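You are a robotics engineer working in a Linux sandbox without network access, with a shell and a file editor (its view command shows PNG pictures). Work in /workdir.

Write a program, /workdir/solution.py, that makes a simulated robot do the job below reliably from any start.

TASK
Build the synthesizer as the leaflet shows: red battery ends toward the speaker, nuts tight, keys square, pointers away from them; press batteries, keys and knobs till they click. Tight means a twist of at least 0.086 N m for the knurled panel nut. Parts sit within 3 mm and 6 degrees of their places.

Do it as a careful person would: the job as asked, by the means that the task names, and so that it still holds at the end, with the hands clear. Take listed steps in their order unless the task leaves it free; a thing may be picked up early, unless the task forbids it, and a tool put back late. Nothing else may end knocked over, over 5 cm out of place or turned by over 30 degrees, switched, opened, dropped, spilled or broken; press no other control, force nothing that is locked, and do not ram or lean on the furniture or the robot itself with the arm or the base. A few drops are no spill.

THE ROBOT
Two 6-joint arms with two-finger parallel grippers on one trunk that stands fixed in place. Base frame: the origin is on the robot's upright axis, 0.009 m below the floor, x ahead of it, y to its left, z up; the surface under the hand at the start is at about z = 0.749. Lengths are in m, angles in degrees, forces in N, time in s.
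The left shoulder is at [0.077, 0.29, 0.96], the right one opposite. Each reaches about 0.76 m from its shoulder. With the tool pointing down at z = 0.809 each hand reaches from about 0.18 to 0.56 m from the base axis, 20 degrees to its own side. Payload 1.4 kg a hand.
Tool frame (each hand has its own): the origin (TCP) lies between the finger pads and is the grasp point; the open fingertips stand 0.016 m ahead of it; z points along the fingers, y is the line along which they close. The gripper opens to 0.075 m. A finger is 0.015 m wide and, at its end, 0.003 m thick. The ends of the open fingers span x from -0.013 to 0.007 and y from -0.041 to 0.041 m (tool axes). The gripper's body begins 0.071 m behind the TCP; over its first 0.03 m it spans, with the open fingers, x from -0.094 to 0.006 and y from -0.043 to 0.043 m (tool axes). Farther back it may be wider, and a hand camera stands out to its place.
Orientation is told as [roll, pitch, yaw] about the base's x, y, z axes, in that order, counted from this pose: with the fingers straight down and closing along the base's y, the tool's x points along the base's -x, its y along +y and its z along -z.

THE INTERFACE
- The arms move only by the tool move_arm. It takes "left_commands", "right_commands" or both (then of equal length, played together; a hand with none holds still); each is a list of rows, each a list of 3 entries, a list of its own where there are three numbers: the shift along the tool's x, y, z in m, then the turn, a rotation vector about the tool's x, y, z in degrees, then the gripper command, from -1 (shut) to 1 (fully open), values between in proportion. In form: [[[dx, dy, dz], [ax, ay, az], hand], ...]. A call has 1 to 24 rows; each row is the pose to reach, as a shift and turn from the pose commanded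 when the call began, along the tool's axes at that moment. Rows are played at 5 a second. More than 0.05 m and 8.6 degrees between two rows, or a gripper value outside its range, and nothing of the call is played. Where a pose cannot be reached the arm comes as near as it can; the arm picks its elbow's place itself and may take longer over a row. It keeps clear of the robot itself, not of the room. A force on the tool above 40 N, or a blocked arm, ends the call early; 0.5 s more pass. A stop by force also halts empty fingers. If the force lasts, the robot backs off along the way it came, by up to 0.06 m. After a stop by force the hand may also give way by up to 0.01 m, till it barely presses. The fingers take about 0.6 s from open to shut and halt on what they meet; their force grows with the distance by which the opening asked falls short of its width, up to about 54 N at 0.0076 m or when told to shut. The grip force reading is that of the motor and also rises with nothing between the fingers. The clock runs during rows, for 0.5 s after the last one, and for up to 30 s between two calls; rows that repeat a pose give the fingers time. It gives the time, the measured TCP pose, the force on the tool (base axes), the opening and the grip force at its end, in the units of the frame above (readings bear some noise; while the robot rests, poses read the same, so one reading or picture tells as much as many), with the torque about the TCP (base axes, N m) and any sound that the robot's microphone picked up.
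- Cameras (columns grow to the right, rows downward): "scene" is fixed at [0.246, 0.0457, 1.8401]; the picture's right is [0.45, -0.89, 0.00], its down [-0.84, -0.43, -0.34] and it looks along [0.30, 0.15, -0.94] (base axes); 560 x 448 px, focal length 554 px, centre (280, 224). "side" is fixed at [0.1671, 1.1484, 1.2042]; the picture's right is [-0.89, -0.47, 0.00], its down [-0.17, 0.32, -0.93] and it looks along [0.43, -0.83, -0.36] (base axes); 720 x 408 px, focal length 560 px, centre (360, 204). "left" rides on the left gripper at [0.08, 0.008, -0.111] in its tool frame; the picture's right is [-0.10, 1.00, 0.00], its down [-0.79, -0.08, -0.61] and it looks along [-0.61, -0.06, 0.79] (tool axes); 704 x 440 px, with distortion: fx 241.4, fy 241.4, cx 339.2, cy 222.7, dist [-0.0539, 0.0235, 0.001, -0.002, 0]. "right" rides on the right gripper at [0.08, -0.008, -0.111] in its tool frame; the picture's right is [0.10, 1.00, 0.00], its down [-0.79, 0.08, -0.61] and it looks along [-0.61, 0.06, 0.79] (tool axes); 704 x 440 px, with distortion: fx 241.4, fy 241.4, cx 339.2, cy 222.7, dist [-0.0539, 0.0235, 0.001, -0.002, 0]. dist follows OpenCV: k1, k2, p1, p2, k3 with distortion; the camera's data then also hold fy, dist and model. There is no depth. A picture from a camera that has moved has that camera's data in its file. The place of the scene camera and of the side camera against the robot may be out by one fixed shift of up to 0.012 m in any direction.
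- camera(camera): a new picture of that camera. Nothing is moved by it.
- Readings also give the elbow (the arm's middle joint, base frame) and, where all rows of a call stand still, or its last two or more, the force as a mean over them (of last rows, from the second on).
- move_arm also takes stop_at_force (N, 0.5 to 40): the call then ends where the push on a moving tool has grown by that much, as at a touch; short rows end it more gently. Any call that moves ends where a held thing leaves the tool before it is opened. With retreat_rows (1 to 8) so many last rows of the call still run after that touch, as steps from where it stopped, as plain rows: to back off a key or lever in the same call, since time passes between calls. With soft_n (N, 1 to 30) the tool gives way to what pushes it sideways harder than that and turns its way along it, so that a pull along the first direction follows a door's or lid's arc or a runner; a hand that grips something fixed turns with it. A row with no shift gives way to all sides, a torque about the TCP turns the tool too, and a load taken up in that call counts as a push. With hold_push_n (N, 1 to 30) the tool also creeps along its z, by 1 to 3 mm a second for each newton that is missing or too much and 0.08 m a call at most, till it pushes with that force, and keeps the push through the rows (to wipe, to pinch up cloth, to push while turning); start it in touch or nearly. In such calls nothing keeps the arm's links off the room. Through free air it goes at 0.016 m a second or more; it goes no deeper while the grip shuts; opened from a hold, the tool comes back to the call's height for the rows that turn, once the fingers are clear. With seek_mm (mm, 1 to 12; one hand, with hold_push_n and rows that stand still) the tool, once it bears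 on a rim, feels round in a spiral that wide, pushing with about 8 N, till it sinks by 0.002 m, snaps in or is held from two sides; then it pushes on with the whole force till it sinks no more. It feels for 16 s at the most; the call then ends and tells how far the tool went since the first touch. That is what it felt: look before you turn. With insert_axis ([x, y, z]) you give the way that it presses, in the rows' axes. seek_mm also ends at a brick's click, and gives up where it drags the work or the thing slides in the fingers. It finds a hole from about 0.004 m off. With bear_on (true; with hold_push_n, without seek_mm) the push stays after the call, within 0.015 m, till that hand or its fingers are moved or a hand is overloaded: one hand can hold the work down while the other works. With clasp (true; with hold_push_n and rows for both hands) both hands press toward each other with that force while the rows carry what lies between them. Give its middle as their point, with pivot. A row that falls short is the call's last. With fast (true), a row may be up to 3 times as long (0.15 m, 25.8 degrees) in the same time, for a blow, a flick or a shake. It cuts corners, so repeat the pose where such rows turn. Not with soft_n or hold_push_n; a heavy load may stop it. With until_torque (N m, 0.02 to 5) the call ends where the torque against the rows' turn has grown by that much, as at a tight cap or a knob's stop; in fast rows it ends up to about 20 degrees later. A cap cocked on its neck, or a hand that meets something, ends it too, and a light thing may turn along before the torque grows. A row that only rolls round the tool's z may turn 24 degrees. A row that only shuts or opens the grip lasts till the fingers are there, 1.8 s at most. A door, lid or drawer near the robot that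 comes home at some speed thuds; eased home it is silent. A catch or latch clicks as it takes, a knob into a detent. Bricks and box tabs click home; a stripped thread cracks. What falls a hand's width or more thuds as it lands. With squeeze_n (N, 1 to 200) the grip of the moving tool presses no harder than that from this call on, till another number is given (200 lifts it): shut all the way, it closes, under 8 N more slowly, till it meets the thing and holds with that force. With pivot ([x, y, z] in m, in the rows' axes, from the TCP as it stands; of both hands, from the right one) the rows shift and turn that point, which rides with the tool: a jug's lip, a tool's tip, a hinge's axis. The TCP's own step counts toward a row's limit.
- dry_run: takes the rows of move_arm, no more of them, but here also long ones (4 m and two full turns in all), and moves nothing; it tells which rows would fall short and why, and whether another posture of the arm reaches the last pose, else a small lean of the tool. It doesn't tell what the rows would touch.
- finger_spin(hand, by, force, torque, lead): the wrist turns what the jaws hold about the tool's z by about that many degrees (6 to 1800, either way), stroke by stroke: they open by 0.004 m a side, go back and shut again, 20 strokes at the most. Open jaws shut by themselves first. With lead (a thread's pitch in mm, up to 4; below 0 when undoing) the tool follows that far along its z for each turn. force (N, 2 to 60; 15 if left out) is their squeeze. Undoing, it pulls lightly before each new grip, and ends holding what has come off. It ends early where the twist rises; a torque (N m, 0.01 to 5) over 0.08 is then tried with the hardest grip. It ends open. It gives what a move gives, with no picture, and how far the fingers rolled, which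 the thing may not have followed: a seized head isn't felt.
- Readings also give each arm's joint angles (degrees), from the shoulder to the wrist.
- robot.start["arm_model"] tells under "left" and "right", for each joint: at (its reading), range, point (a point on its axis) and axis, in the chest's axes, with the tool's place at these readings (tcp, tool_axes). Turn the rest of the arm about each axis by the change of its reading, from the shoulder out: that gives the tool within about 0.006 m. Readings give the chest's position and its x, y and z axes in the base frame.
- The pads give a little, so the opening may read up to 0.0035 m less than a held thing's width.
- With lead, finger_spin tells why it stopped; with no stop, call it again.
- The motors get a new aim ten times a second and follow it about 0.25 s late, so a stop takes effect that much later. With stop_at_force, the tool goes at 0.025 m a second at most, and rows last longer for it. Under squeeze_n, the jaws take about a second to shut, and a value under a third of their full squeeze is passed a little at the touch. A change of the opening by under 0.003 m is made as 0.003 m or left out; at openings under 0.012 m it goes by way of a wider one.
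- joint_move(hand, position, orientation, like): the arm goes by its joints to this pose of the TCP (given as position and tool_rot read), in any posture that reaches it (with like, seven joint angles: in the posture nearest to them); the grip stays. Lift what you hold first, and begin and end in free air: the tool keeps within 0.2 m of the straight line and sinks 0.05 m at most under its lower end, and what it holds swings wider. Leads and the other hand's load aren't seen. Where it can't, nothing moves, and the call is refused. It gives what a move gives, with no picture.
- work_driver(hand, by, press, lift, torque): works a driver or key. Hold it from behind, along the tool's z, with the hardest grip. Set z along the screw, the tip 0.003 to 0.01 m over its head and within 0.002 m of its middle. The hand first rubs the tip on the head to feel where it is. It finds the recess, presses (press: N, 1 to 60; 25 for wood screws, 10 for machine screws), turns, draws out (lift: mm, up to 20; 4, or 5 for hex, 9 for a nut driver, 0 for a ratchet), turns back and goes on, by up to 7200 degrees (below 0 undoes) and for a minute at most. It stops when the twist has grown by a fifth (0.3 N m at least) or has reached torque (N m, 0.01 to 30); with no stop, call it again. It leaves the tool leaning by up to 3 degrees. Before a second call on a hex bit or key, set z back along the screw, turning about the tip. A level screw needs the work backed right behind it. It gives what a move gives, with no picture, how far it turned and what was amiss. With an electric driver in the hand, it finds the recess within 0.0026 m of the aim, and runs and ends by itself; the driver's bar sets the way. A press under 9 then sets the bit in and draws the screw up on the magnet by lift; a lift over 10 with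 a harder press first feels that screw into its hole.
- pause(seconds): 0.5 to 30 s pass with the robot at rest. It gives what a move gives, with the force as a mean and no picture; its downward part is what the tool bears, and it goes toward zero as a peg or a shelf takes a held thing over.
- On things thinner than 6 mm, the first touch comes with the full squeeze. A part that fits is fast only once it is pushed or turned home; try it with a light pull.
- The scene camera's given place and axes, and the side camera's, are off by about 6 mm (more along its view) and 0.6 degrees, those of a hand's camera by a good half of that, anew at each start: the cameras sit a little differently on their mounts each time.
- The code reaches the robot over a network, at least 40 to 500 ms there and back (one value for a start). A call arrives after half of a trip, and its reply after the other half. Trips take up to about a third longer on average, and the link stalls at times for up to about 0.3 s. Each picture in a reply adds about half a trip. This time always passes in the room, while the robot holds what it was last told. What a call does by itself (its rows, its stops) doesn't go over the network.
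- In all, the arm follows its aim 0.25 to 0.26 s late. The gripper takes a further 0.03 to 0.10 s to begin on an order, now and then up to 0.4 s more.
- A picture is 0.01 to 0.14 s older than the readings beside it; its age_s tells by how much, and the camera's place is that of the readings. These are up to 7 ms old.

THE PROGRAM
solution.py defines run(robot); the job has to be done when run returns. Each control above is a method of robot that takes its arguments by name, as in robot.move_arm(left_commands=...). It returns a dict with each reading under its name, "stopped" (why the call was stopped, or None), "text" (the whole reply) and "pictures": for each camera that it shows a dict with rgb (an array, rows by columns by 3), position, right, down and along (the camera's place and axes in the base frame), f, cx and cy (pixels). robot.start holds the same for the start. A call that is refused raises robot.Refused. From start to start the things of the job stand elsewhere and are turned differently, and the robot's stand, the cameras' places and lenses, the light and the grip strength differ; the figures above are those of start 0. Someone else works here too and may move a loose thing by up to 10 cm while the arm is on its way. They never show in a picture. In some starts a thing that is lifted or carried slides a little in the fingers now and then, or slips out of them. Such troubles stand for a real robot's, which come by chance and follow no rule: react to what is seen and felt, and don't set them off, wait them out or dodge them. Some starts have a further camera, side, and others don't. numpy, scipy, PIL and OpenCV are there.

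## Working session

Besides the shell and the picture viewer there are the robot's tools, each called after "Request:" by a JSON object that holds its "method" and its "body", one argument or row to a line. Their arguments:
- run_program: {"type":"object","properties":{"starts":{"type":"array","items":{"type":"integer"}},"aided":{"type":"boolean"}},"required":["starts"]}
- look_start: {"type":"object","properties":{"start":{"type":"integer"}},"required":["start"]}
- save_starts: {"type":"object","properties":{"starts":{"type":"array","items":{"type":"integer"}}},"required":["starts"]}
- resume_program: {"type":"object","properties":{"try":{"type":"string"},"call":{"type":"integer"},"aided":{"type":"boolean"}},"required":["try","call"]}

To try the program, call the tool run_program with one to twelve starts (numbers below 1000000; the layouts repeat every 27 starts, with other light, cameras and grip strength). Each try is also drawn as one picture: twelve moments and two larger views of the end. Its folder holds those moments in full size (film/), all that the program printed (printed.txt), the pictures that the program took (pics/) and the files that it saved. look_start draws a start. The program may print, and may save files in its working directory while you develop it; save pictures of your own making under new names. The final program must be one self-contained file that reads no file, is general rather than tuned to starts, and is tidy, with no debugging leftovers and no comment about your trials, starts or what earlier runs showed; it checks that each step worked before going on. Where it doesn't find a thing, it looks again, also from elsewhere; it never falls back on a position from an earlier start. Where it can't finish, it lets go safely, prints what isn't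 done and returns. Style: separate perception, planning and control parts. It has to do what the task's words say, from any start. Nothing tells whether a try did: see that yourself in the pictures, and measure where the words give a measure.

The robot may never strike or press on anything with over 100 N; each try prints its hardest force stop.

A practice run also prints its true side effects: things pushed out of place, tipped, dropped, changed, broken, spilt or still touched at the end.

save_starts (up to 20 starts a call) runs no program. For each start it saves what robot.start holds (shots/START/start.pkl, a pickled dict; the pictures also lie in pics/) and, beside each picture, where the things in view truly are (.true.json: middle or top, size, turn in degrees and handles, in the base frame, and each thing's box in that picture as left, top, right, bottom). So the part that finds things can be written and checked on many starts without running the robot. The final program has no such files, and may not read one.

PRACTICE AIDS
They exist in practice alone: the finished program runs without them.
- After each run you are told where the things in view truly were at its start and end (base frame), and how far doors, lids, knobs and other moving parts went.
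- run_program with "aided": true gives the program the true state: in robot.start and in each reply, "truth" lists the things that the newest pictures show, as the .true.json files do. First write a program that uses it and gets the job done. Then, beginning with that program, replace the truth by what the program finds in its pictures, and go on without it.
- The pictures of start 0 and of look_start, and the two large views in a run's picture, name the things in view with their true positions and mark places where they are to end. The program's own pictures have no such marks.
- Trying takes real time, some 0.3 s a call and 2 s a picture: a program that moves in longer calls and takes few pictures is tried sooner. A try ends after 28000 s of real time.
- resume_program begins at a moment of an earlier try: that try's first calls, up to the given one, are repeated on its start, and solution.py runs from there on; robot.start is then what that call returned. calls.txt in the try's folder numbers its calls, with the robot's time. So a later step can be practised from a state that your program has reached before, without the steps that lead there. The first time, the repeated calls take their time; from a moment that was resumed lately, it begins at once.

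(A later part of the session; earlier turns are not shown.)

```bash
cd /workdir && ls && ls runs | tail -15 && du -sh runs && cat tools/tri.sh && cat tools/ctx.sh && cat tools/lg.sh tools/lf.sh && wc -l parts/*
```

```text
build.py
dev
parts
pics
resume.txt
runs
scenes.pkl
shots
solution.py
src
start0
tools
v
025_start51
025_start52
025_start53
025_start55
025_start63
026_start107
026_start44
026_start53
026_start71
026_start75
026_start76
026_start80
026_start82
026_start90
026_start98
5.5G	runs
#!/bin/bash
cd /workdir; for d in runs/$1*; do echo "== ${d#runs/} $(tail -1 $d/log.txt | cut -d' ' -f5-)"; grep -a '^!!\|^> survey\|^> push_home\|^Trace' $d/log.txt | tail -n +2 | sed 's/ Setback//; s/stopped in row.*the held thing left.*measured one/DROP/; s/ t[0-9]*$//; s/^!! //; s/^> //' | cut -c1-110 | tr '\n' ';'; echo; done
#!/bin/bash
# ctx.sh RUN [before] [after] [width]: the steps around each setback or repeated survey
/workdir/tools/lg.sh $1 'install' 3000 9000 | sed -E 's/#[0-9]+ (panel|board|plinth) 0\...\/[01]\...; //g; s/ move_arm [0-9.]*//g; s/(grip 1[456]\.. ; ){3,}/grips; /g' | grep -a -B${2:-2} -A${3:-1} '^!!\|^> survey' | cut -c1-${4:-330}
#!/bin/bash
# lg.sh RUN FROMPATTERN NLINES WIDTH : compact log
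sed -n "/$2/,\$p" /workdir/runs/$1/log.txt | grep -av '^      [a-z]' | grep -av 'NO 0.../0.0[0-4]' | sed 's/^ *//; s/  */ /g; s/\[ /[/g; s/ \]/]/g; s/^see //; s/true d /T/; s/ tilt / t/; s/ yaw / y/; s/^ease /e/; s/^inspect [a-z ]* in /in /' | awk '/^sits False/{ if (p ~ /^in table/ && $0 ~ /[0-9][0-9][0-9]\./) next} {p=$0} /^(>|!!|cpu|Trace|LEFT)/{printf "\n"} {printf "%s; ", $0}' | grep -av '^> recover' | head -${3:-60} | cut -c1-${4:-520}
#!/bin/bash
# lf.sh RUN FROM NLINES WIDTH : like lg.sh without sightings and settles
/workdir/tools/lg.sh $1 "$2" 2000 9000 | sed -E 's/#[0-9]+ (panel|board|plinth|nut|knob|key|battery|speaker) 0\...\/[01]\...; //g; s/#[0-9]+ (board|plinth) NO [^;]*; //g; s/e8 [^;]*; //g; s/(see_load [^;]*; )+(see_load [^;]*; )/\2/g; s/see_load/L/g; s/(grip 1[456]\.. ; ){3,}/grips; /g; s/ move_arm [0-9.]*//g; s/the torque grew[^;]*;[^;]*;/TORQUE;/g; s/(sits True [^;]*; )sits (True|False)[^;]*;/\1\2;/g; s/ to \[[0-9. -]*\] -90\)/)/; s/ #([0-9]+) t[0-9]+;/ #\1;/; s/\["(left|right) hand out of reach[^]]*\]/OOR/g' | grep -av '^> install' | head -${3:-60} | cut -c1-${4:-400}
   167 parts/a_geometry.py
   218 parts/b_shapes.py
   365 parts/c_track.py
   121 parts/d_scene.py
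   269 parts/e_find.py
   274 parts/f_plan.py
   215 parts/g_control.py
   503 parts/h_job.py
  2132 total
```

```bash
cd /workdir && bash tools/tri.sh 026
```

```text
== 026_start107 calls 939 time 2339.9
pick the nut isn't where it was #392;
== 026_start44 calls 989 time 2219.5
pick the fingers don't get around the yellow knob #636;
== 026_start53 calls 986 time 2253.3
pick the fingers don't get around the battery #85;pick stopped in row 12 (left hand): the force on the tool passed its limit at 40 N (the readings are from afte;pick the fingers don't get around the battery #118;pick the yellow knob isn't where it was #628;push_home key #922;
== 026_start71 calls 1021 time 2613.1
pick the yellow knob isn't where it was #643;
== 026_start75 calls 2092 time 4301.3
fit DROP #86;push_home battery #124;push_home battery #136;push_home battery #150;tighten Displaced the plinth isn't where it was #377;survey #388;survey #438;inspect Lost the plinth isn't to be found #487;SKIPPED nut;install Lost the nut can't be brought home #639;SKIPPED nut;lay stopped in row 24 (left hand): the force on the tool passed its limit at 40 N (the readings are from after;lay something lies under the red knob #687;lay something lies under the red knob #715;install Lost the red knob can't be brought home #822;SKIPPED red knob;install Lost the yellow knob can't be brought home #974;SKIPPED yellow knob;install Lost the green knob can't be brought home #1127;SKIPPED green knob;install Lost the blue knob can't be brought home #1273;SKIPPED blue knob;install Lost the key can't be brought home #1422;SKIPPED key;lay something lies under the key #1515;lay something lies under the key #1539;install Lost the key can't be brought home #1583;SKIPPED key;install Lost the key can't be brought home #1737;SKIPPED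 key;install Lost the key can't be brought home #1893;SKIPPED key;install Lost the key can't be brought home #2048;SKIPPED key;pick the nut isn't where it was #2068;pick the nut isn't where it was #2078;pick the nut isn't where it was #2089;Traceback (most recent call last):;
== 026_start76 calls 962 time 2174.6
pick the yellow knob isn't where it was #632;
== 026_start80 calls 1200 time 3016.4
lay DROP #741;install Lost the key can't be brought home #892;SKIPPED key;install Lost the key can't be brought home #1199;SKIPPED key;
== 026_start82 calls 976 time 2295.4
push_home battery #109;push_home green knob #652;
== 026_start90 calls 1031 time 2335.3
survey #98;pick the circuit board isn't well between the fingers #210;pick the fingers don't get around the key #785;pick the fingers don't get around the key #830;
== 026_start98 calls 1035 time 2386.3
pick the fingers don't get around the nut #315;
```

```bash
cd /workdir && cat parts/h_job.py
```

```text
# =============================================================================
# The job 1: looking around
# =============================================================================

NUDGED = doubt((5, 5, 0), (0, 0, 3))
SLID = doubt(3, 7)


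class Lookout:
    """Takes the cameras to where something is to be seen. One arm works at a time; the other waits aside."""
    # Bearing and distance from the shoulder, height over the table, outward tilt.
    PARKED = {"left": (50, 250, 185, 0), "right": (-50, 250, 185, 0)}
    ROUNDS = {
        "left": [(50, 260, 140, 0), (40, 460, 150, 10), (18, 470, 215, 15), (15, 340, 140, 0), (0, 250, 140, 0),
                 (-15, 460, 150, 10), (-25, 330, 225, 0), (-42, 460, 140, 10), (-50, 260, 140, 0)],
        "right": [(-10, 260, 140, 0), (-5, 460, 150, 10), (20, 470, 215, 15), (42, 460, 140, 10), (22, 360, 140, 0),
                  (45, 260, 140, 0), (15, 230, 140, 0)]}

    def __init__(self, robot, scene, planner):
        self.robot, self.scene, self.planner = robot, scene, planner
        self.finder = Finder(scene)
        self.arms = {}
        self.arms.update({side: Arm(robot, scene, side, self.arms) for side in SHOULDERS})
        self.active = None
        self.random = np.random.default_rng(0)
        self.rounds_made = 0

    def posture(self, side, bearing, distance, height, tilt):
        place = shift(*SHOULDERS[side][:2], self.scene.table.pose[Z, 3] + height) @ turn(Z, bearing) @ shift(distance)
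        return solve_joints(side, place @ turn(Y, -tilt) @ FINGERS_DOWN)

    def spread_arms(self):
        for side in ("right", "left"):
            self.arms[side].jump(self.posture(side, *self.PARKED[side]))

    def use(self, side):
        """Parks the arm that worked last, unless it is this one."""
        if self.active not in (side, None):
            self.arms[self.active].travel(self.posture(self.active, *self.PARKED[self.active]))
        self.active = side
        return self.arms.get(side)

    def shoot(self, arm):
        shot = self.scene.shot(arm.side, self.robot.camera(camera=arm.side)["pictures"][arm.side])
        self.scene.recall(shot)
        if arm.opening:
            self.scene.track_fingers(shot)
        self.scene.mask_gripper(shot)
        return shot

    def shoot_from(self, side, joints):
        arm = self.use(side)
        arm.opening = 75
        arm.travel(joints)
        return self.shoot(arm)

    def circle(self, target, slant, swings=(-52, 0, 52)):
        """Shots of a point from several sides."""
        side = min(SHOULDERS, key=lambda side: norm(target - SHOULDERS[side]) - 60 * (side == self.active))
        tools = [self.planner.vantage(side, target, swing + self.random.uniform(-8, 8), slant) for swing in swings]
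        return [self.shoot_from(side, self.arms[side].joints_for(tool)) for cost, tool in tools if np.isfinite(cost)]

    def follow(self, body, shots, leeway=None):
        """Tracks a body through shots, nearest first; gives how many of them show it."""
        scene, count = self.scene, 0
        for shot in sorted(shots, key=lambda shot: norm(shot.picture.reported[:3, 3] - body.pose[:3, 3])):
            scene.recall(shot)
            count += scene.track(shot, body, 0.47, 0.25, None if count else leeway) is not None
        return count

    def views(self, shots):
        """The shots, each with its camera's pose as the long things in it tell."""
        scene, views = self.scene, []
        for shot in shots:
            scene.recall(shot)
            for body in scene.known():
                if body.kind in LONG_KINDS:
                    scene.track(shot, body, 0.42, 0.2, 4 * NUDGED if body.kind == "tray" else None)
            views.append(scene.recall(shot))
        return views

    def see_stack(self, shot):
        """Tracks the plinth with the layers on it; tells whether any of them shows."""
        self.scene.plinth.loosen(0.02 * NUDGED)
        seen = False
        for body in self.scene.layers():
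            seen |= self.scene.track(shot, body, FAINTLY_SEEN, 0.05, None if seen else NUDGED) is not None
        return seen

    def find_long(self, body, shots):
        """Looks for a long thing where it was, else all over the shots. A covered plinth is found by its top layer."""
        scene = self.scene
        top = scene.layers()[0] if body is scene.plinth else body
        if body.parent:
            body.loosen(NUDGED)
            if self.follow(top, shots, SLID * 4 if top is body and body.kind != "tray" else None):
                return True
        if top is body:
            rises = (0, 30) if body.kind in RESTS else (0,)
            return any(self.finder.long_thing(body, shots, rise) and self.follow(body, shots) for rise in rises)
        seat = top.local
        found = self.finder.long_thing(top, shots, seat[Z, 3] - RESTS[top.kind][0])
        if found:
            body.put(scene.table, flat_under(top.local @ inv(seat)), NUDGED)
        top.put(body, seat, doubt(0.5, 0.3))
        return found and self.follow(top, shots) > 0

    def survey(self):
        """Looks over the whole table with both hands, each time from other places, and finds all loose things."""
        scene, shots = self.scene, []
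        loose = [part for part in scene.parts if part.kind not in LONG_KINDS and part.parent is not scene.plinth]
        for part in loose:
            part.parent = None
        for (side, stops), tray, others in zip(self.ROUNDS.items(), scene.trays, ([scene.plinth, scene.board], [scene.panel])):
            change = self.random.uniform([-8, -20, 0, 0], [8, 0, 25, 5]) * min(self.rounds_made, 1)
            own = [self.shoot_from(side, self.posture(side, *stop + change)) for stop in stops]
            if self.find_long(tray, own):
                own += sum((self.circle(point, 17, [0]) for point in carry(tray.pose, [[70, -70, 15], [70, 70, 15]])), [])
            for body in others:
                if body.parent is not scene.plinth:
                    self.find_long(body, own)
            shots += own
        self.rounds_made += 1
        for body in [scene.plinth, scene.board, scene.panel, *scene.trays]:
            if body.parent is None:
                self.find_long(body, shots)
        views = self.views(shots)
        for name in LOOKS:
            alike = [part for part in loose if part.name == name]
            if alike:
                self.finder.small_parts(alike, views)
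        scene.catch_up()

    def inspect(self, part, seat=None):
        """Looks closely at a part where it was last seen, and searches the table if it isn't there."""
        scene = self.scene
        for _ in range(3):
            if part.parent is None:
                self.survey()
            if part.parent:
                last = part.pose
                shots = self.circle(last[:3, 3], 17 if part.kind in LONG_KINDS else 36)
                if part.kind in LONG_KINDS:
                    found = self.find_long(part, shots)
                    views = [scene.recall(shot) for shot in shots]
                else:
                    scene.plinth.loosen(0.2 * NUDGED)
                    views, home = self.views(shots), scene.plinth.pose @ seat
                    found = self.finder.small_parts([part], views, [home] * int(apart(home, last, 0) < 60))
                scene.catch_up()
                if found:
                    return self.finder.neighbours(part, views)
                self.finder.mistaken.append(last[:3, 3])
                part.parent = None
        raise Lost(f"the {part.name} isn't to be found")


# =============================================================================
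# The job 2: handling the parts
# =============================================================================

class Hands:
    """Takes, fits, lays down, presses and tightens, and checks each of these."""
    SQUEEZE = {"battery": 40, "speaker": 30}

    def __init__(self, scene, planner, lookout):
        self.scene, self.planner, self.lookout = scene, planner, lookout
        self.taken_from = self.as_taken = None
        self.missed = []

    def approach(self, part, move):
        """Brings the hand down to a part, looking on the way that it still lies there.

        A part that was missed here before and then found here again only hides in the hand's shadow.
        """
        arm, grip, where = self.lookout.use(move.side), move.grasp.grips, part.pose[:3, 3]
        arm.opening = move.grasp.opening
        arm.hover(part.pose @ grip)
        part.loosen(doubt((1, 1, 0), (0, 0, 1), part.pose))
        seen = self.scene.track(self.lookout.shoot(arm), part, 0.36, leeway=doubt((4, 4, 0), (0, 0, 3), part.pose))
        if not seen and all(norm(where - earlier) > 8 for earlier in self.missed):
            self.missed.append(where)
            raise Setback(f"the {part.name} isn't where it was")
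        arm.settle(shift(z=16) @ part.pose @ grip, 1.2)
        self.scene.track(self.lookout.shoot(arm), part, 0.36)
        return arm

    def pick(self, part, move):
        arm, grasp = self.approach(part, move), move.grasp
        if abs(arm.reach(part.pose @ grasp.grips)).max() > 3.5:
            raise Setback(f"the fingers don't get around the {part.name}")
        if abs(arm.grip(self.SQUEEZE.get(part.kind, 200)) + 1 - grasp.width) > 3.2:
            raise Setback(f"the {part.name} isn't well between the fingers")
        # The pads centre and square the part; along them it stays as it lay.
        held = moved(np.eye(4), twist_between(arm.model.pose, part.pose @ grasp.grips) * [1, 0, 1, 0, 1, 0]) @ inv(grasp.grips)
        from_tips = adjoint(inv(held) @ shift(z=FINGERTIP - 2))
        spin = 7 if part.kind == "knob" or grasp.width < 10 else 1.5
        self.taken_from = Move(0, move.side, grasp._replace(eased=grasp.grips), part.pose, False)
        self.as_taken = held, from_tips @ doubt((0.9, 0.3, 0.6), (1.2, 1.5, spin)) @ from_tips.T
        arm.load = part.put(arm.model, *self.as_taken)
        arm.lift(30)
        self.check_grip(arm)

    def holds(self, arm):
        return arm.model.opening > 0.7 * self.taken_from.grasp.width - 2

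    def check_grip(self, arm):
        if not self.holds(arm):
            raise Setback(f"the {arm.load.name} has slipped out")

    def see_load(self, arm, shot):
        """Finds how the load sits in the fingers: as it was taken, or slid down from there; tells whether it shows."""
        part, last, (taken, spread) = arm.load, arm.load.local, self.as_taken
        seen = self.scene.track(shot, part.put(arm.model, taken, spread), 0.4, leeway=doubt((1.5, 0.3, 4), (3, 4, 3), last))
        if part.kind not in RESTS:
            seen = seen and (part.local - taken)[Z, 3] > -5
        elif not seen:
            seen = self.scene.track(shot, part, 0.4, leeway=doubt((10, 0.5, 8), (3, 8, 3), last))
            self.as_taken = part.local, spread
        if not seen:
            part.put(arm.model, last, spread)
        return bool(seen)

    def let_go(self, arm, parent, opening):
        part, place = arm.load, arm.load.pose
        part.put(parent, inv(parent.pose) @ place, doubt(1.5, 2))
        if part is self.scene.plinth:
            part.put(parent, flat_under(part.local), NUDGED)
        arm.open_to(opening)
        arm.lift(HOVER)

    def lay(self, part, move):
        """Sets the held part down on a free place."""
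        arm, tool = self.lookout.arms[move.side], move.goal @ move.grasp.eased
        arm.hover(tool)
        self.see_load(arm, self.lookout.shoot(arm))
        lowest, floor = (carry(place, part.shape.points)[:, Z].min() for place in (tool @ part.local, move.goal))
        tool = shift(z=min(floor - lowest, 8) - 0.5) @ tool
        with contextlib.suppress(Setback):
            arm.ease(tool, 5)
        if (arm.model.pose - tool)[Z, 3] > 7 and move is not self.taken_from:
            self.planner.obstructed.append(carry(move.goal, 0.7 * part.shape.points))
            raise Setback(f"something lies under the {part.name}")
        self.let_go(arm, self.scene.table, move.grasp.opening)

    def drag(self, part, move):
        """Drags a flat part along with the fingertips."""
        arm, grip = self.approach(part, move), move.grasp.grips
        arm.ease(shift(z=-5) @ part.pose @ grip, 3)
        arm.pull(part.pose @ grip, move.goal @ grip)
        part.put(self.scene.table, inv(self.scene.table.pose) @ move.goal, NUDGED)
        arm.lift(HOVER)

    def fit(self, part, move):
        """Lowers the held part onto its seat, and lets go once it has sunk in."""
        arm, plinth, lookout = self.lookout.arms[move.side], self.scene.plinth, self.lookout
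        seat, clear = inv(plinth.pose) @ move.goal, CLEAR_OF_SEAT[part.kind]

        def tool(ahead, above):
            place = plinth.pose @ shift(z=above) @ seat @ inv(part.local)
            return shift(*ahead * unit(place[:2, X])) @ place

        def height():
            return (inv(plinth.pose) @ part.pose - seat)[Z, 3]

        arm.hover(self.planner.beside(move.side, tool(0, 0), clear + 25) if part.kind in RESTS else tool(0, 0), clear + 25)
        if not lookout.see_stack(lookout.shoot(arm)):
            raise Displaced("the plinth isn't where it was")
        for offset in (0, -1.4, 1.4, -3, 3):
            self.check_grip(arm)
            for _ in range(3):
                aimed = tool(offset, clear)
                arm.settle(aimed)
                shot = lookout.shoot(arm)
                if not self.see_load(arm, shot) and part.kind in RESTS:
                    raise Setback(f"the {part.name} hangs askew")
                if not lookout.see_stack(shot) and part.kind not in RESTS:
                    raise Displaced("the plinth isn't under the hand")
                if apart(aimed @ part.local, tool(offset, clear) @ part.local, max(part.shape.radius, 25)) < 1:
                    break
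            arm.snapped = False
            arm.ease(tool(offset, -3), 2)
            rim = height()
            for radii in ((0.5, 3), (3, 4.5), (4.5, 6)) if SUNK_IN[part.kind] < rim else ():
                arm.rub(tool(offset, rim), *radii)
                if height() < rim - 2:
                    arm.ease(tool(offset, -3), 2)
                    break
            if part.kind in CLICKING and height() < SUNK_IN[part.kind] + 1:
                arm.press((10, 17, 24))
            if arm.snapped or height() < SUNK_IN[part.kind]:
                self.let_go(arm, plinth, move.grasp.opening - 4)
                return arm.snapped
            arm.lift(clear + 3)
        raise Setback(f"the {part.name} doesn't go onto its seat")

    def push_home(self, part):
        """Presses a part that sits on its seat with the shut fingertips; tells whether it snapped."""
        move = self.planner.fingertips_on(part)
        arm, top = self.lookout.use(move.side), inv(self.scene.plinth.pose) @ move.goal @ move.grasp.grips
        arm.opening = 0
        arm.hover(move.goal @ move.grasp.grips, 25)
        if not self.lookout.see_stack(self.lookout.shoot(arm)):
            raise Displaced("the plinth isn't where it was")
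        arm.settle(shift(z=7) @ self.scene.plinth.pose @ top, 1)
        arm.snapped = False
        arm.ease(shift(z=-4) @ self.scene.plinth.pose @ top, 2)
        arm.press((12, 20, 27, 33, 37))
        arm.lift(HOVER)
        return arm.snapped

    def tighten(self, nut, seat):
        """Turns a nut down stroke by stroke till it resists, then gives it a firm last twist."""
        plinth, lookout = self.scene.plinth, self.lookout
        side = min(SHOULDERS, key=lambda side: norm(nut.pose[:3, 3] - SHOULDERS[side]))
        arm, rise = lookout.use(side), np.clip(nut.local[Z, 3] - seat[Z, 3], 0, NUT_TRAVEL)

        def tool(angle, height):
            place = shift(*carry(plinth.pose @ seat, [0, 0, rise + 11.5 + height])[0])
            return place @ turn(Z, heading(place[:3, 3] - SHOULDERS[side]) + angle) @ FINGERS_DOWN

        def sweep(start, end, step, height):
            angles = np.linspace(start, end, 2 + int(abs(end - start) / step))
            return np.array([arm.joints_for(tool(angle, height)) for angle in angles])

        arm.opening = 30
        arm.hover(tool(STROKE, 0), 22)
        for _ in range(24):
            if not lookout.see_stack(lookout.shoot(arm)):
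                raise Displaced("the plinth isn't where it was")
            arm.settle(tool(STROKE, 0), 1.2)
            if abs(arm.grip(30) - 15.5) > 2.5:
                raise Setback("the nut isn't between the fingers")
            resisted = arm.wind(sweep(STROKE, -STROKE, 7.9, -5))
            angle = wrapped(heading(arm.model.pose[:3, X]) - heading(tool(0, 0)[:3, X]))
            tight = resisted and angle > STROKE - 35 and arm.wrench(arm.joints_for(tool(angle, -10)), NUT_TWIST)
            arm.open_to(30)
            if tight:
                arm.lift(HOVER)
                return True
            rise = max(rise - NUT_PITCH * (STROKE - angle) / 360, 0)
            arm.play(list(sweep(angle, STROKE, 12, 0)), fast=True)
        raise Setback("the nut doesn't get tight")

    def recover(self):
        """After a setback: puts a held part back where it lay, and brings the hand clear."""
        arm = self.lookout.arms[self.lookout.active or "left"]
        for last_chance in (False, False, True):
            try:
                if arm.load and not last_chance:
                    arm.play([arm.aim] * 4)
                if arm.load and (last_chance or not self.holds(arm)):
                    arm.load.put(self.scene.table, flat_under(arm.load.pose) @ shift(z=10 * (arm.load.kind != "plinth")), NUDGED)
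                    arm.open_to(min(arm.model.opening + 10, 75))
                    arm.lift(20)
                elif arm.load:
                    self.lay(arm.load, self.planner.set_aside(arm.load, self.taken_from))
                else:
                    arm.open_to(max(arm.opening, min(arm.model.opening + 8, 75) * (arm.opening == 0)))
                    arm.lift(20)
                return
            except Setback:
                continue


# =============================================================================
# The job 3: the leaflet's steps
# =============================================================================

def sits(kind, miss, proud):
    """Whether a part that is off its seat by this pose stands square on it, at most that much too high."""
    askew = abs(wrapped(heading(miss[:3, X]), {"speaker": 1, "nut": 1, "key": 90}.get(kind, 360)))
    tilt = abs(np.degrees(miss[Z, X])) if kind == "battery" else lean(miss)
    aside, steepest = (3, 3) if kind in RESTS else (5.5, 14) if kind in ON_STEMS else (4, 8)
    return norm(miss[:2, 3]) < aside and -5 < miss[Z, 3] < proud and askew < 6 and tilt < steepest


class Assembly:
    ATTEMPTS = 12

    def __init__(self, robot):
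        self.scene = scene = Scene(robot.start)
        self.planner = Planner(scene)
        self.lookout = Lookout(robot, scene, self.planner)
        self.hands = Hands(scene, self.planner, self.lookout)
        self.to_do = list(scene.parts[1:])
        self.drags = 0

    def build(self):
        self.lookout.spread_arms()
        self.bring_plinth(25)
        done = []
        for seat in SEATS:
            alike = [part for part in self.to_do if part.name == self.to_do[0].name]
            leftmost = max(alike, key=lambda part: part.pose[Y, 3] if part.parent else -np.inf)
            self.install(leftmost, seat)
            done.append((leftmost, seat))
        for part, seat in self.amiss(done):
            self.to_do.append(part)
            self.install(part, seat, True)

    def amiss(self, done):
        """A last look over the work; gives the parts on the panel that don't show on their seats."""
        plinth, lookout, wrong = self.scene.plinth, self.lookout, []
        views = lookout.views(sum((lookout.circle(point, 25, (-40, 40)) for point in carry(plinth.pose, [[-60, 0, 60], [60, 0, 60]])), []))
        for part, seat in done:
            if part.kind in ON_STEMS:
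                score, place, _ = lookout.finder.confirm(part, views, part.pose)
                if score < Finder.LEAST or not sits(part.kind, inv(plinth.pose @ seat) @ place, 3):
                    wrong.append((part, seat))
        self.scene.catch_up()
        return wrong

    def bring_plinth(self, near_enough):
        """Finds the plinth and, as long as its clips lie open to the hand, stands it where both hands can work on it."""
        plinth, shunned = self.scene.plinth, []
        for attempt in range(self.ATTEMPTS):
            try:
                self.lookout.inspect(plinth)
                if self.scene.speaker.parent is plinth:
                    return
                if lean(plinth.pose) > 3:
                    self.planner.obstructed.append(carry(plinth.pose, 0.7 * plinth.shape.points))
                places = self.planner.work_places()
                if lean(plinth.pose) < 3 and apart(places, plinth.pose, STUDS[1]).min() < near_enough + 10 * attempt:
                    return
                move = self.planner.next_move(plinth, places, shunned)
                shunned.append(plinth.pose @ move.grasp.grips)
                self.hands.pick(plinth, move)
                shunned.pop()
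                self.hands.lay(plinth, move)
            except Setback:
                self.hands.recover()
        raise Lost("the plinth can't be brought within reach")

    def install(self, part, seat, fast=False):
        """Brings a part onto its seat, by way of free places where need be, and makes it fast."""
        plinth, shunned, in_view, efforts = self.scene.plinth, [], False, 0

        def seated(proud=SUNK_IN[part.kind] + 1.5):
            return sits(part.kind, inv(plinth.pose @ seat) @ part.pose, proud)

        for _ in range(self.ATTEMPTS):
            move = None
            try:
                if not in_view:
                    self.lookout.inspect(part, seat)
                if seated():
                    home = fast and (part.kind in CLICKING or efforts > 1)
                    if home or seated(2.5) and (fast or efforts > 2 or part.kind not in (*CLICKING, "nut")):
                        self.to_do.remove(part.put(plinth, seat, doubt(0.3, 0.15)))
                        return
                    part.put(plinth, inv(plinth.pose) @ part.pose, doubt(0.5, 0.5))
                    fast = self.hands.tighten(part, seat) if part.kind == "nut" else self.hands.push_home(part)
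                    part.local[:3, 3], efforts = seat[:3, 3], efforts + 1
                else:
                    move, fast = self.plan(part, seat, shunned), False
                    tried = part.pose @ move.grasp.grips
                    if move.grasp.width == 0:
                        self.hands.drag(part, move)
                    else:
                        self.hands.pick(part, move)
                        fast = self.hands.fit(part, move) if move.final else self.hands.lay(part, move)
                in_view = part.parent is plinth and self.glance(part) and seated()
            except (Setback, LinAlgError) as setback:
                self.hands.recover()
                in_view = False
                if isinstance(setback, Displaced):
                    self.bring_plinth(60)
                elif move:
                    shunned.append(tried)
                    self.lookout.finder.mistaken.append(tried[:3, 3])
        raise Lost(f"the {part.name} can't be brought home")

    def plan(self, part, seat, shunned):
        goals = combine(self.scene.plinth.pose, seat, SYMMETRIES.get(part.kind, np.eye(4)))
        move = self.planner.next_move(part, goals, shunned)
        if part is self.scene.panel and move.cost > 8 + 2 * self.drags:
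            drag = self.planner.drag(part, goals, 9 if self.drags < 2 else 20)
            if drag.cost < move.cost - 1:
                move, self.drags = drag, self.drags + 1
        if not np.isfinite(move.cost):
            raise Setback(f"the {part.name} is out of reach")
        return move

    def glance(self, part):
        """One look, from where the hand is, at a part that it has just left on the plinth."""
        shot = self.lookout.shoot(self.lookout.arms[self.lookout.active])
        part.loosen(doubt(1, 1.5))
        return self.lookout.see_stack(shot) and self.scene.track(shot, part, 0.45, 0.25) is not None


def run(robot):
    assembly = Assembly(robot)
    try:
        assembly.build()
    except (Lost, Setback, ValueError) as reason:
        print(f"Stopped: {reason}. Not done:", ", ".join(part.name for part in assembly.to_do))
        assembly.hands.recover()
    try:
        assembly.lookout.use(None)
    except Setback as reason:
        print("The hand could not be parked:", reason)
```

```bash
cd /workdir && bash tools/lf.sh 026_start75 'install' 45 600
```

```text
> inspect battery #69; sight battery 0 0.78@505,473,t1 0.76@505,473,t1; in table [505.4 473.1 14.7] [154.5 1.2 0.][T[17.4 -2.9 5.3] y-1.5 t9]; 
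> pick battery Move(0.9 left w14 t5 x1 final to [343. 158. 764.] -105) #75; grip 13.0 ; 
> fit battery Move(0.9 left w14 t5 x1 final to [343. 158. 764.] -105) #85; # 86 the held thing left the tool; the commanded pose is now the []; 
!! fit Setback stopped in row 7 (left hand): the held thing left the tool; the commanded pose is now the measured one #86; 
> inspect battery #89; sight battery 0 0.56@425,421,t0 0.09@461,422,t19; in table [424.7 420.6 8.2] [159.1 0.1 0.][T[0.7 -3.4 6.] y179.1 t126]; 
> pick battery Move(2.8 left w14 t15 x-3 final to [342. 156. 765.] -105) #97; grip 13.0 ; 
> fit battery Move(2.8 left w14 t15 x-3 final to [342. 156. 765.] -105) #106; #112 battery NO 0.17/0.47; L False [-0.6 -0. -1. -0. -0.1 0.]; e2 [1.3 -0.5 10.6] o0; rub [1.1 1.1 -0.9]; rub [0.3 -0.6 -1.6]; rub [2.7 -0.7 -2.]; e2 [3.5 -2. 9.4] o0; press snapped False; fit False ; sits True [2.9 1. 7.1 0.5 4.1 -0.1] [T[9.4 -13.6 5.3] y178.9 t125]; True; sits False [2.9 1. 7.1 0.5 4.1 -0.1] [T[9.4 -13.6 5.3] y178.9 t125]; 
> push_home battery #124; e2 [-0.5 -0. 0.6] ; press snapped False; push_home False ; sits True [3.7 -0.6 1.6 0.7 5.3 -3.7] [T[9.2 -15.4 -0.3] y175.3 t107]; True; sits True [3.7 -0.6 1.6 0.7 5.3 -3.7] [T[9.2 -15.4 -0.3] y175.3 t107]; 
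> push_home battery #136; e2 [0.3 -0.3 1.5] ; press snapped False; push_home False ; sits True [1.3 -0.3 1.2 0.5 5.6 -3.8] [T[10.2 -13.2 -0.8] y174.2 t107]; True; sits True [1.3 -0.3 1.2 0.5 5.6 -3.8] [T[10.2 -13.2 -0.8] y174.2 t107]; 
> push_home battery #150; e2 [-0.1 0.2 3.] ; press snapped False; push_home False ; sits True [3.9 -0.6 1.2 0.9 5.5 -3.8] [T[9.6 -14.8 -0.9] y174.2 t107]; True; sits True [3.9 -0.6 1.2 0.9 5.5 -3.8] [T[9.6 -14.8 -0.9] y174.2 t107]; 
> inspect battery #163; sight battery 0 0.80@492,429,t1 0.74@492,429,t1; in table [491.7 429.1 14.1] [149.9 1. 0.][T[16.7 -3.9 4.3] y-1.1 t9]; 
> pick battery Move(1.0 left w14 t0 x0 final to [325. 96. 764.] -105) #169; grip 13.0 ; 
> fit battery Move(1.0 left w14 t0 x0 final to [325. 96. 764.] -105) #177; L True [-0.1 0. -1.1 0.2 0.7 0.7]; e2 [0.8 -0.5 6.5] o0; # 188 ['heard: snap']; press snapped True; fit True ; sits True [0.7 -0.2 0.7 0.3 -1.1 0.7] [T[10.8 -1.1 4.4] y-1.4 t13]; True; 
> inspect speaker #192; sight speaker 0 0.77@514,554,t1 0.18@522,510,t51; in table [514. 554. 18.2] [4.2 -0.5 0.1][T[19. -3. 5.1] y54.2 t0]; 
> pick speaker Move(1.0 left w40 t10 x-0 final to [306. 24. 763.] 120) #198; grip 38.3 ; 
> fit speaker Move(1.0 left w40 t10 x-0 final to [306. 24. 763.] 120) #208; L True [0.4 0.2 -0.1 0.6 -0.9 0.6]; e2 [0.3 -0.3 3.4] o0; fit False ; sits True [-0.3 -0.3 0.5 -1.4 1.8 -134.2] [T[11. 0.6 5.6] y54.8 t0]; True; sits True [-0.3 -0.3 0.5 -1.4 1.8 -134.2] [T[11. 0.6 5.6] y54.8 t0]; 
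> inspect circuit board #219; in table [680.2 582.9 15.8] [-80.1 -6.4 -3.1][T[18.2 -6.1 5.7] y-1.1 t7]; 
> pick circuit board Move(9.2 left w6 t50 x2 relay to [472. 288. 735.] 180) #225; grip 4.9 ; 
> lay circuit board Move(9.2 left w6 t50 x2 relay to [472. 288. 735.] 180) #235; L True [0.3 0.1 0.6 -0.1 -3.4 -0.3]; e5 [-0.8 0.9 -0.7] ; 
> inspect circuit board #240; in table [470.5 286.9 0.2] [-179.9 0.3 -0.][T[14.5 -2.1 3.9] y-0.9 t0]; 
> pick circuit board Move(0.5 left w13 t0 x0 final to [324. 91. 777.] -105) #246; grip 12.8 ; 
> fit circuit board Move(0.5 left w13 t0 x0 final to [324. 91. 777.] -105) #255; L True [0.2 0.1 -0.4 -0.2 0.6 -0.2]; e2 [0.4 0.6 4.7] o0; fit False ; sits True [-0.7 -0.2 2.4 -0.1 0.9 0.] [T[11.5 -0.3 4.2] y-1.0 t1]; True; sits True [-0.7 -0.2 2.4 -0.1 0.9 0.] [T[11.5 -0.3 4.2] y-1.0 t1]; 
> inspect front panel #265; in table [594.8 -150.6 19.2] [-103.7 0.3 -1.1][T[6.8 -8.6 5.2] y-0.7 t0]; 
> pick front panel Move(3.6 right w58 t11 x41 final to [324. 90. 786.] -105) #274; grip 57.1 ; 
> fit front panel Move(3.6 right w58 t11 x41 final to [324. 90. 786.] -105) #286; L True [0.5 -0.1 -1.5 0.3 -0.4 -0.5]; e2 [0.3 0.6 6.3] o0; fit False ; sits True [-0.1 0. 1. -0.3 0.4 -0.1] [T[10.4 -3.8 2.9] y-1.3 t1]; True; sits True [-0.1 0. 1. -0.3 0.4 -0.1] [T[10.4 -3.8 2.9] y-1.3 t1]; 
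> inspect nut #301; sight nut 0 0.95@469,7,t0 0.91@468,6,t0; in table [468.5 6.5 14.6] [3.5 -0.1 0.2][T[12.5 -4.5 4.3] y-117.5 t0]; 
> pick nut Move(0.9 left w18 t0 x0 final to [354. 203. 796.] 135) #307; grip 15.7 ; 
> fit nut Move(0.9 left w18 t0 x0 final to [354. 203. 796.] 135) #320; L True [-1.6 0.1 0.5 -0. 1.2 -0.2]; e2 [0.5 0.1 11.3] o0; rub [-0. 0.7 -5.3]; e2 [0.3 0.5 5.] o0; fit False ; sits True [-0.2 1.7 0.8 -0.1 0.5 -120.4] [T[14.2 -0.9 0.9] y-116.0 t0]; True; sits True [-0.2 1.7 0.8 -0.1 0.5 -120.4] [T[14.2 -0.9 0.9] y-116.0 t0]; 
> tighten nut #332; grips; # 355 TORQUE; grips; # 374 TORQUE; #377 panel NO 0.06/0.17; 
!! tighten Displaced the plinth isn't where it was #377; 
> bring_plinth 60 #379; 
> inspect plinth #379; long_thing True front panel in table [275.4 117.7 65.1] [-130.8 -6.1 5.9]; 
> survey #388; long_thing True front panel in table [274.5 116.9 64.9] [-131.1 -5.9 5.2]; sight red knob 0 0.76@347,-98,t89 -0.01@320,84,t90; sight yellow knob 0 0.79@358,-174,t0 -0.07@389,-138,t0; sight green knob 0 0.73@389,-139,t0 -0.08@324,86,t0; sight blue knob 0 0.75@412,-40,t0 -0.05@234,-477,t0; sight key 0 0.88@501,-238,t0 0.83@518,-142,t0 0.83@531,-82,t0 0.81@532,-181,t0 0.68@557,-9,t0 0.16@245,-483,t90; sight nut 0 0.69@452,-183,t0 0.31@526,-195,t90; survey ; long_thing True front panel in table [274.4 117.4 64.7] [-131.2 -5.8 6.6]; 
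> survey #438; long_thing True front panel in table [273.1 117.2 64.5] [-131.1 -5.4 7.1]; sight red knob 0 0.77@347,-97,t89 0.04@317,84,t90; sight yellow knob 0 0.84@358,-174,t0 0.09@183,82,t0; sight green knob 0 0.69@389,-139,t0 -0.13@413,-39,t0; sight blue knob 0 0.80@413,-39,t0 -0.07@234,-482,t0; sight key 0 0.87@501,-237,t0 0.83@519,-140,t0 0.82@532,-179,t0 0.77@531,-81,t0 0.67@557,-8,t0 0.14@233,-481,t0; sight nut 0 0.85@452,-182,t0 0.82@451,-182,t0; survey ; long_thing True front panel in table [275.3 116. 63.] [-131.1 -5. 7.4]; 
!! inspect Lost the plinth isn't to be found #487; 
!! SKIPPED nut; 
> inspect nut #487; sight nut 0 0.93@451,-184,t0 0.85@451,-184,t0; in table [450.7 -184. 14.4] [4.2 -0. 0.2][T[7.7 -6. 4.9] y103.2 t0]; 
> pick nut Move(32.1 right w18 t0 x0 relay to [448. -180. 750.] 120) #494; grip 15.1 ; 
> lay nut Move(32.1 right w18 t0 x0 relay to [448. -180. 750.] 120) #501; L True [-1.3 0.5 0.3 1.2 2.1 0.]; e5 [0.6 0.5 -0.1] ; 
> inspect nut #507; sight nut 0 0.94@450,-180,t0 0.86@449,-180,t0; in table [449.5 -180.1 14.6] [-1.4 0. 0.1][T[8.5 -5.1 5.1] y-8.4 t0]; 
> pick nut Move(32.1 right w18 t0 x0 relay to [448. -180. 750.] 0) #513; grip 14.8 ; 
> lay nut Move(32.1 right w18 t0 x0 relay to [448. -180. 750.] 0) #520; L True [-0.1 0.3 1.1 0.3 1.9 0.2]; e5 [-0.4 0.7 0.3] ; 
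> inspect nut #525; sight nut 0 0.92@448,-181,t0 0.83@448,-182,t0; in table [448.2 -181.4 14.7] [-0.8 0. 0.1][T[8.2 -6.4 5.1] y-10.8 t0]; 
> pick nut Move(32.1 right w18 t0 x0 relay to [448. -180. 750.] 0) #531; grip 14.8 ; 
```

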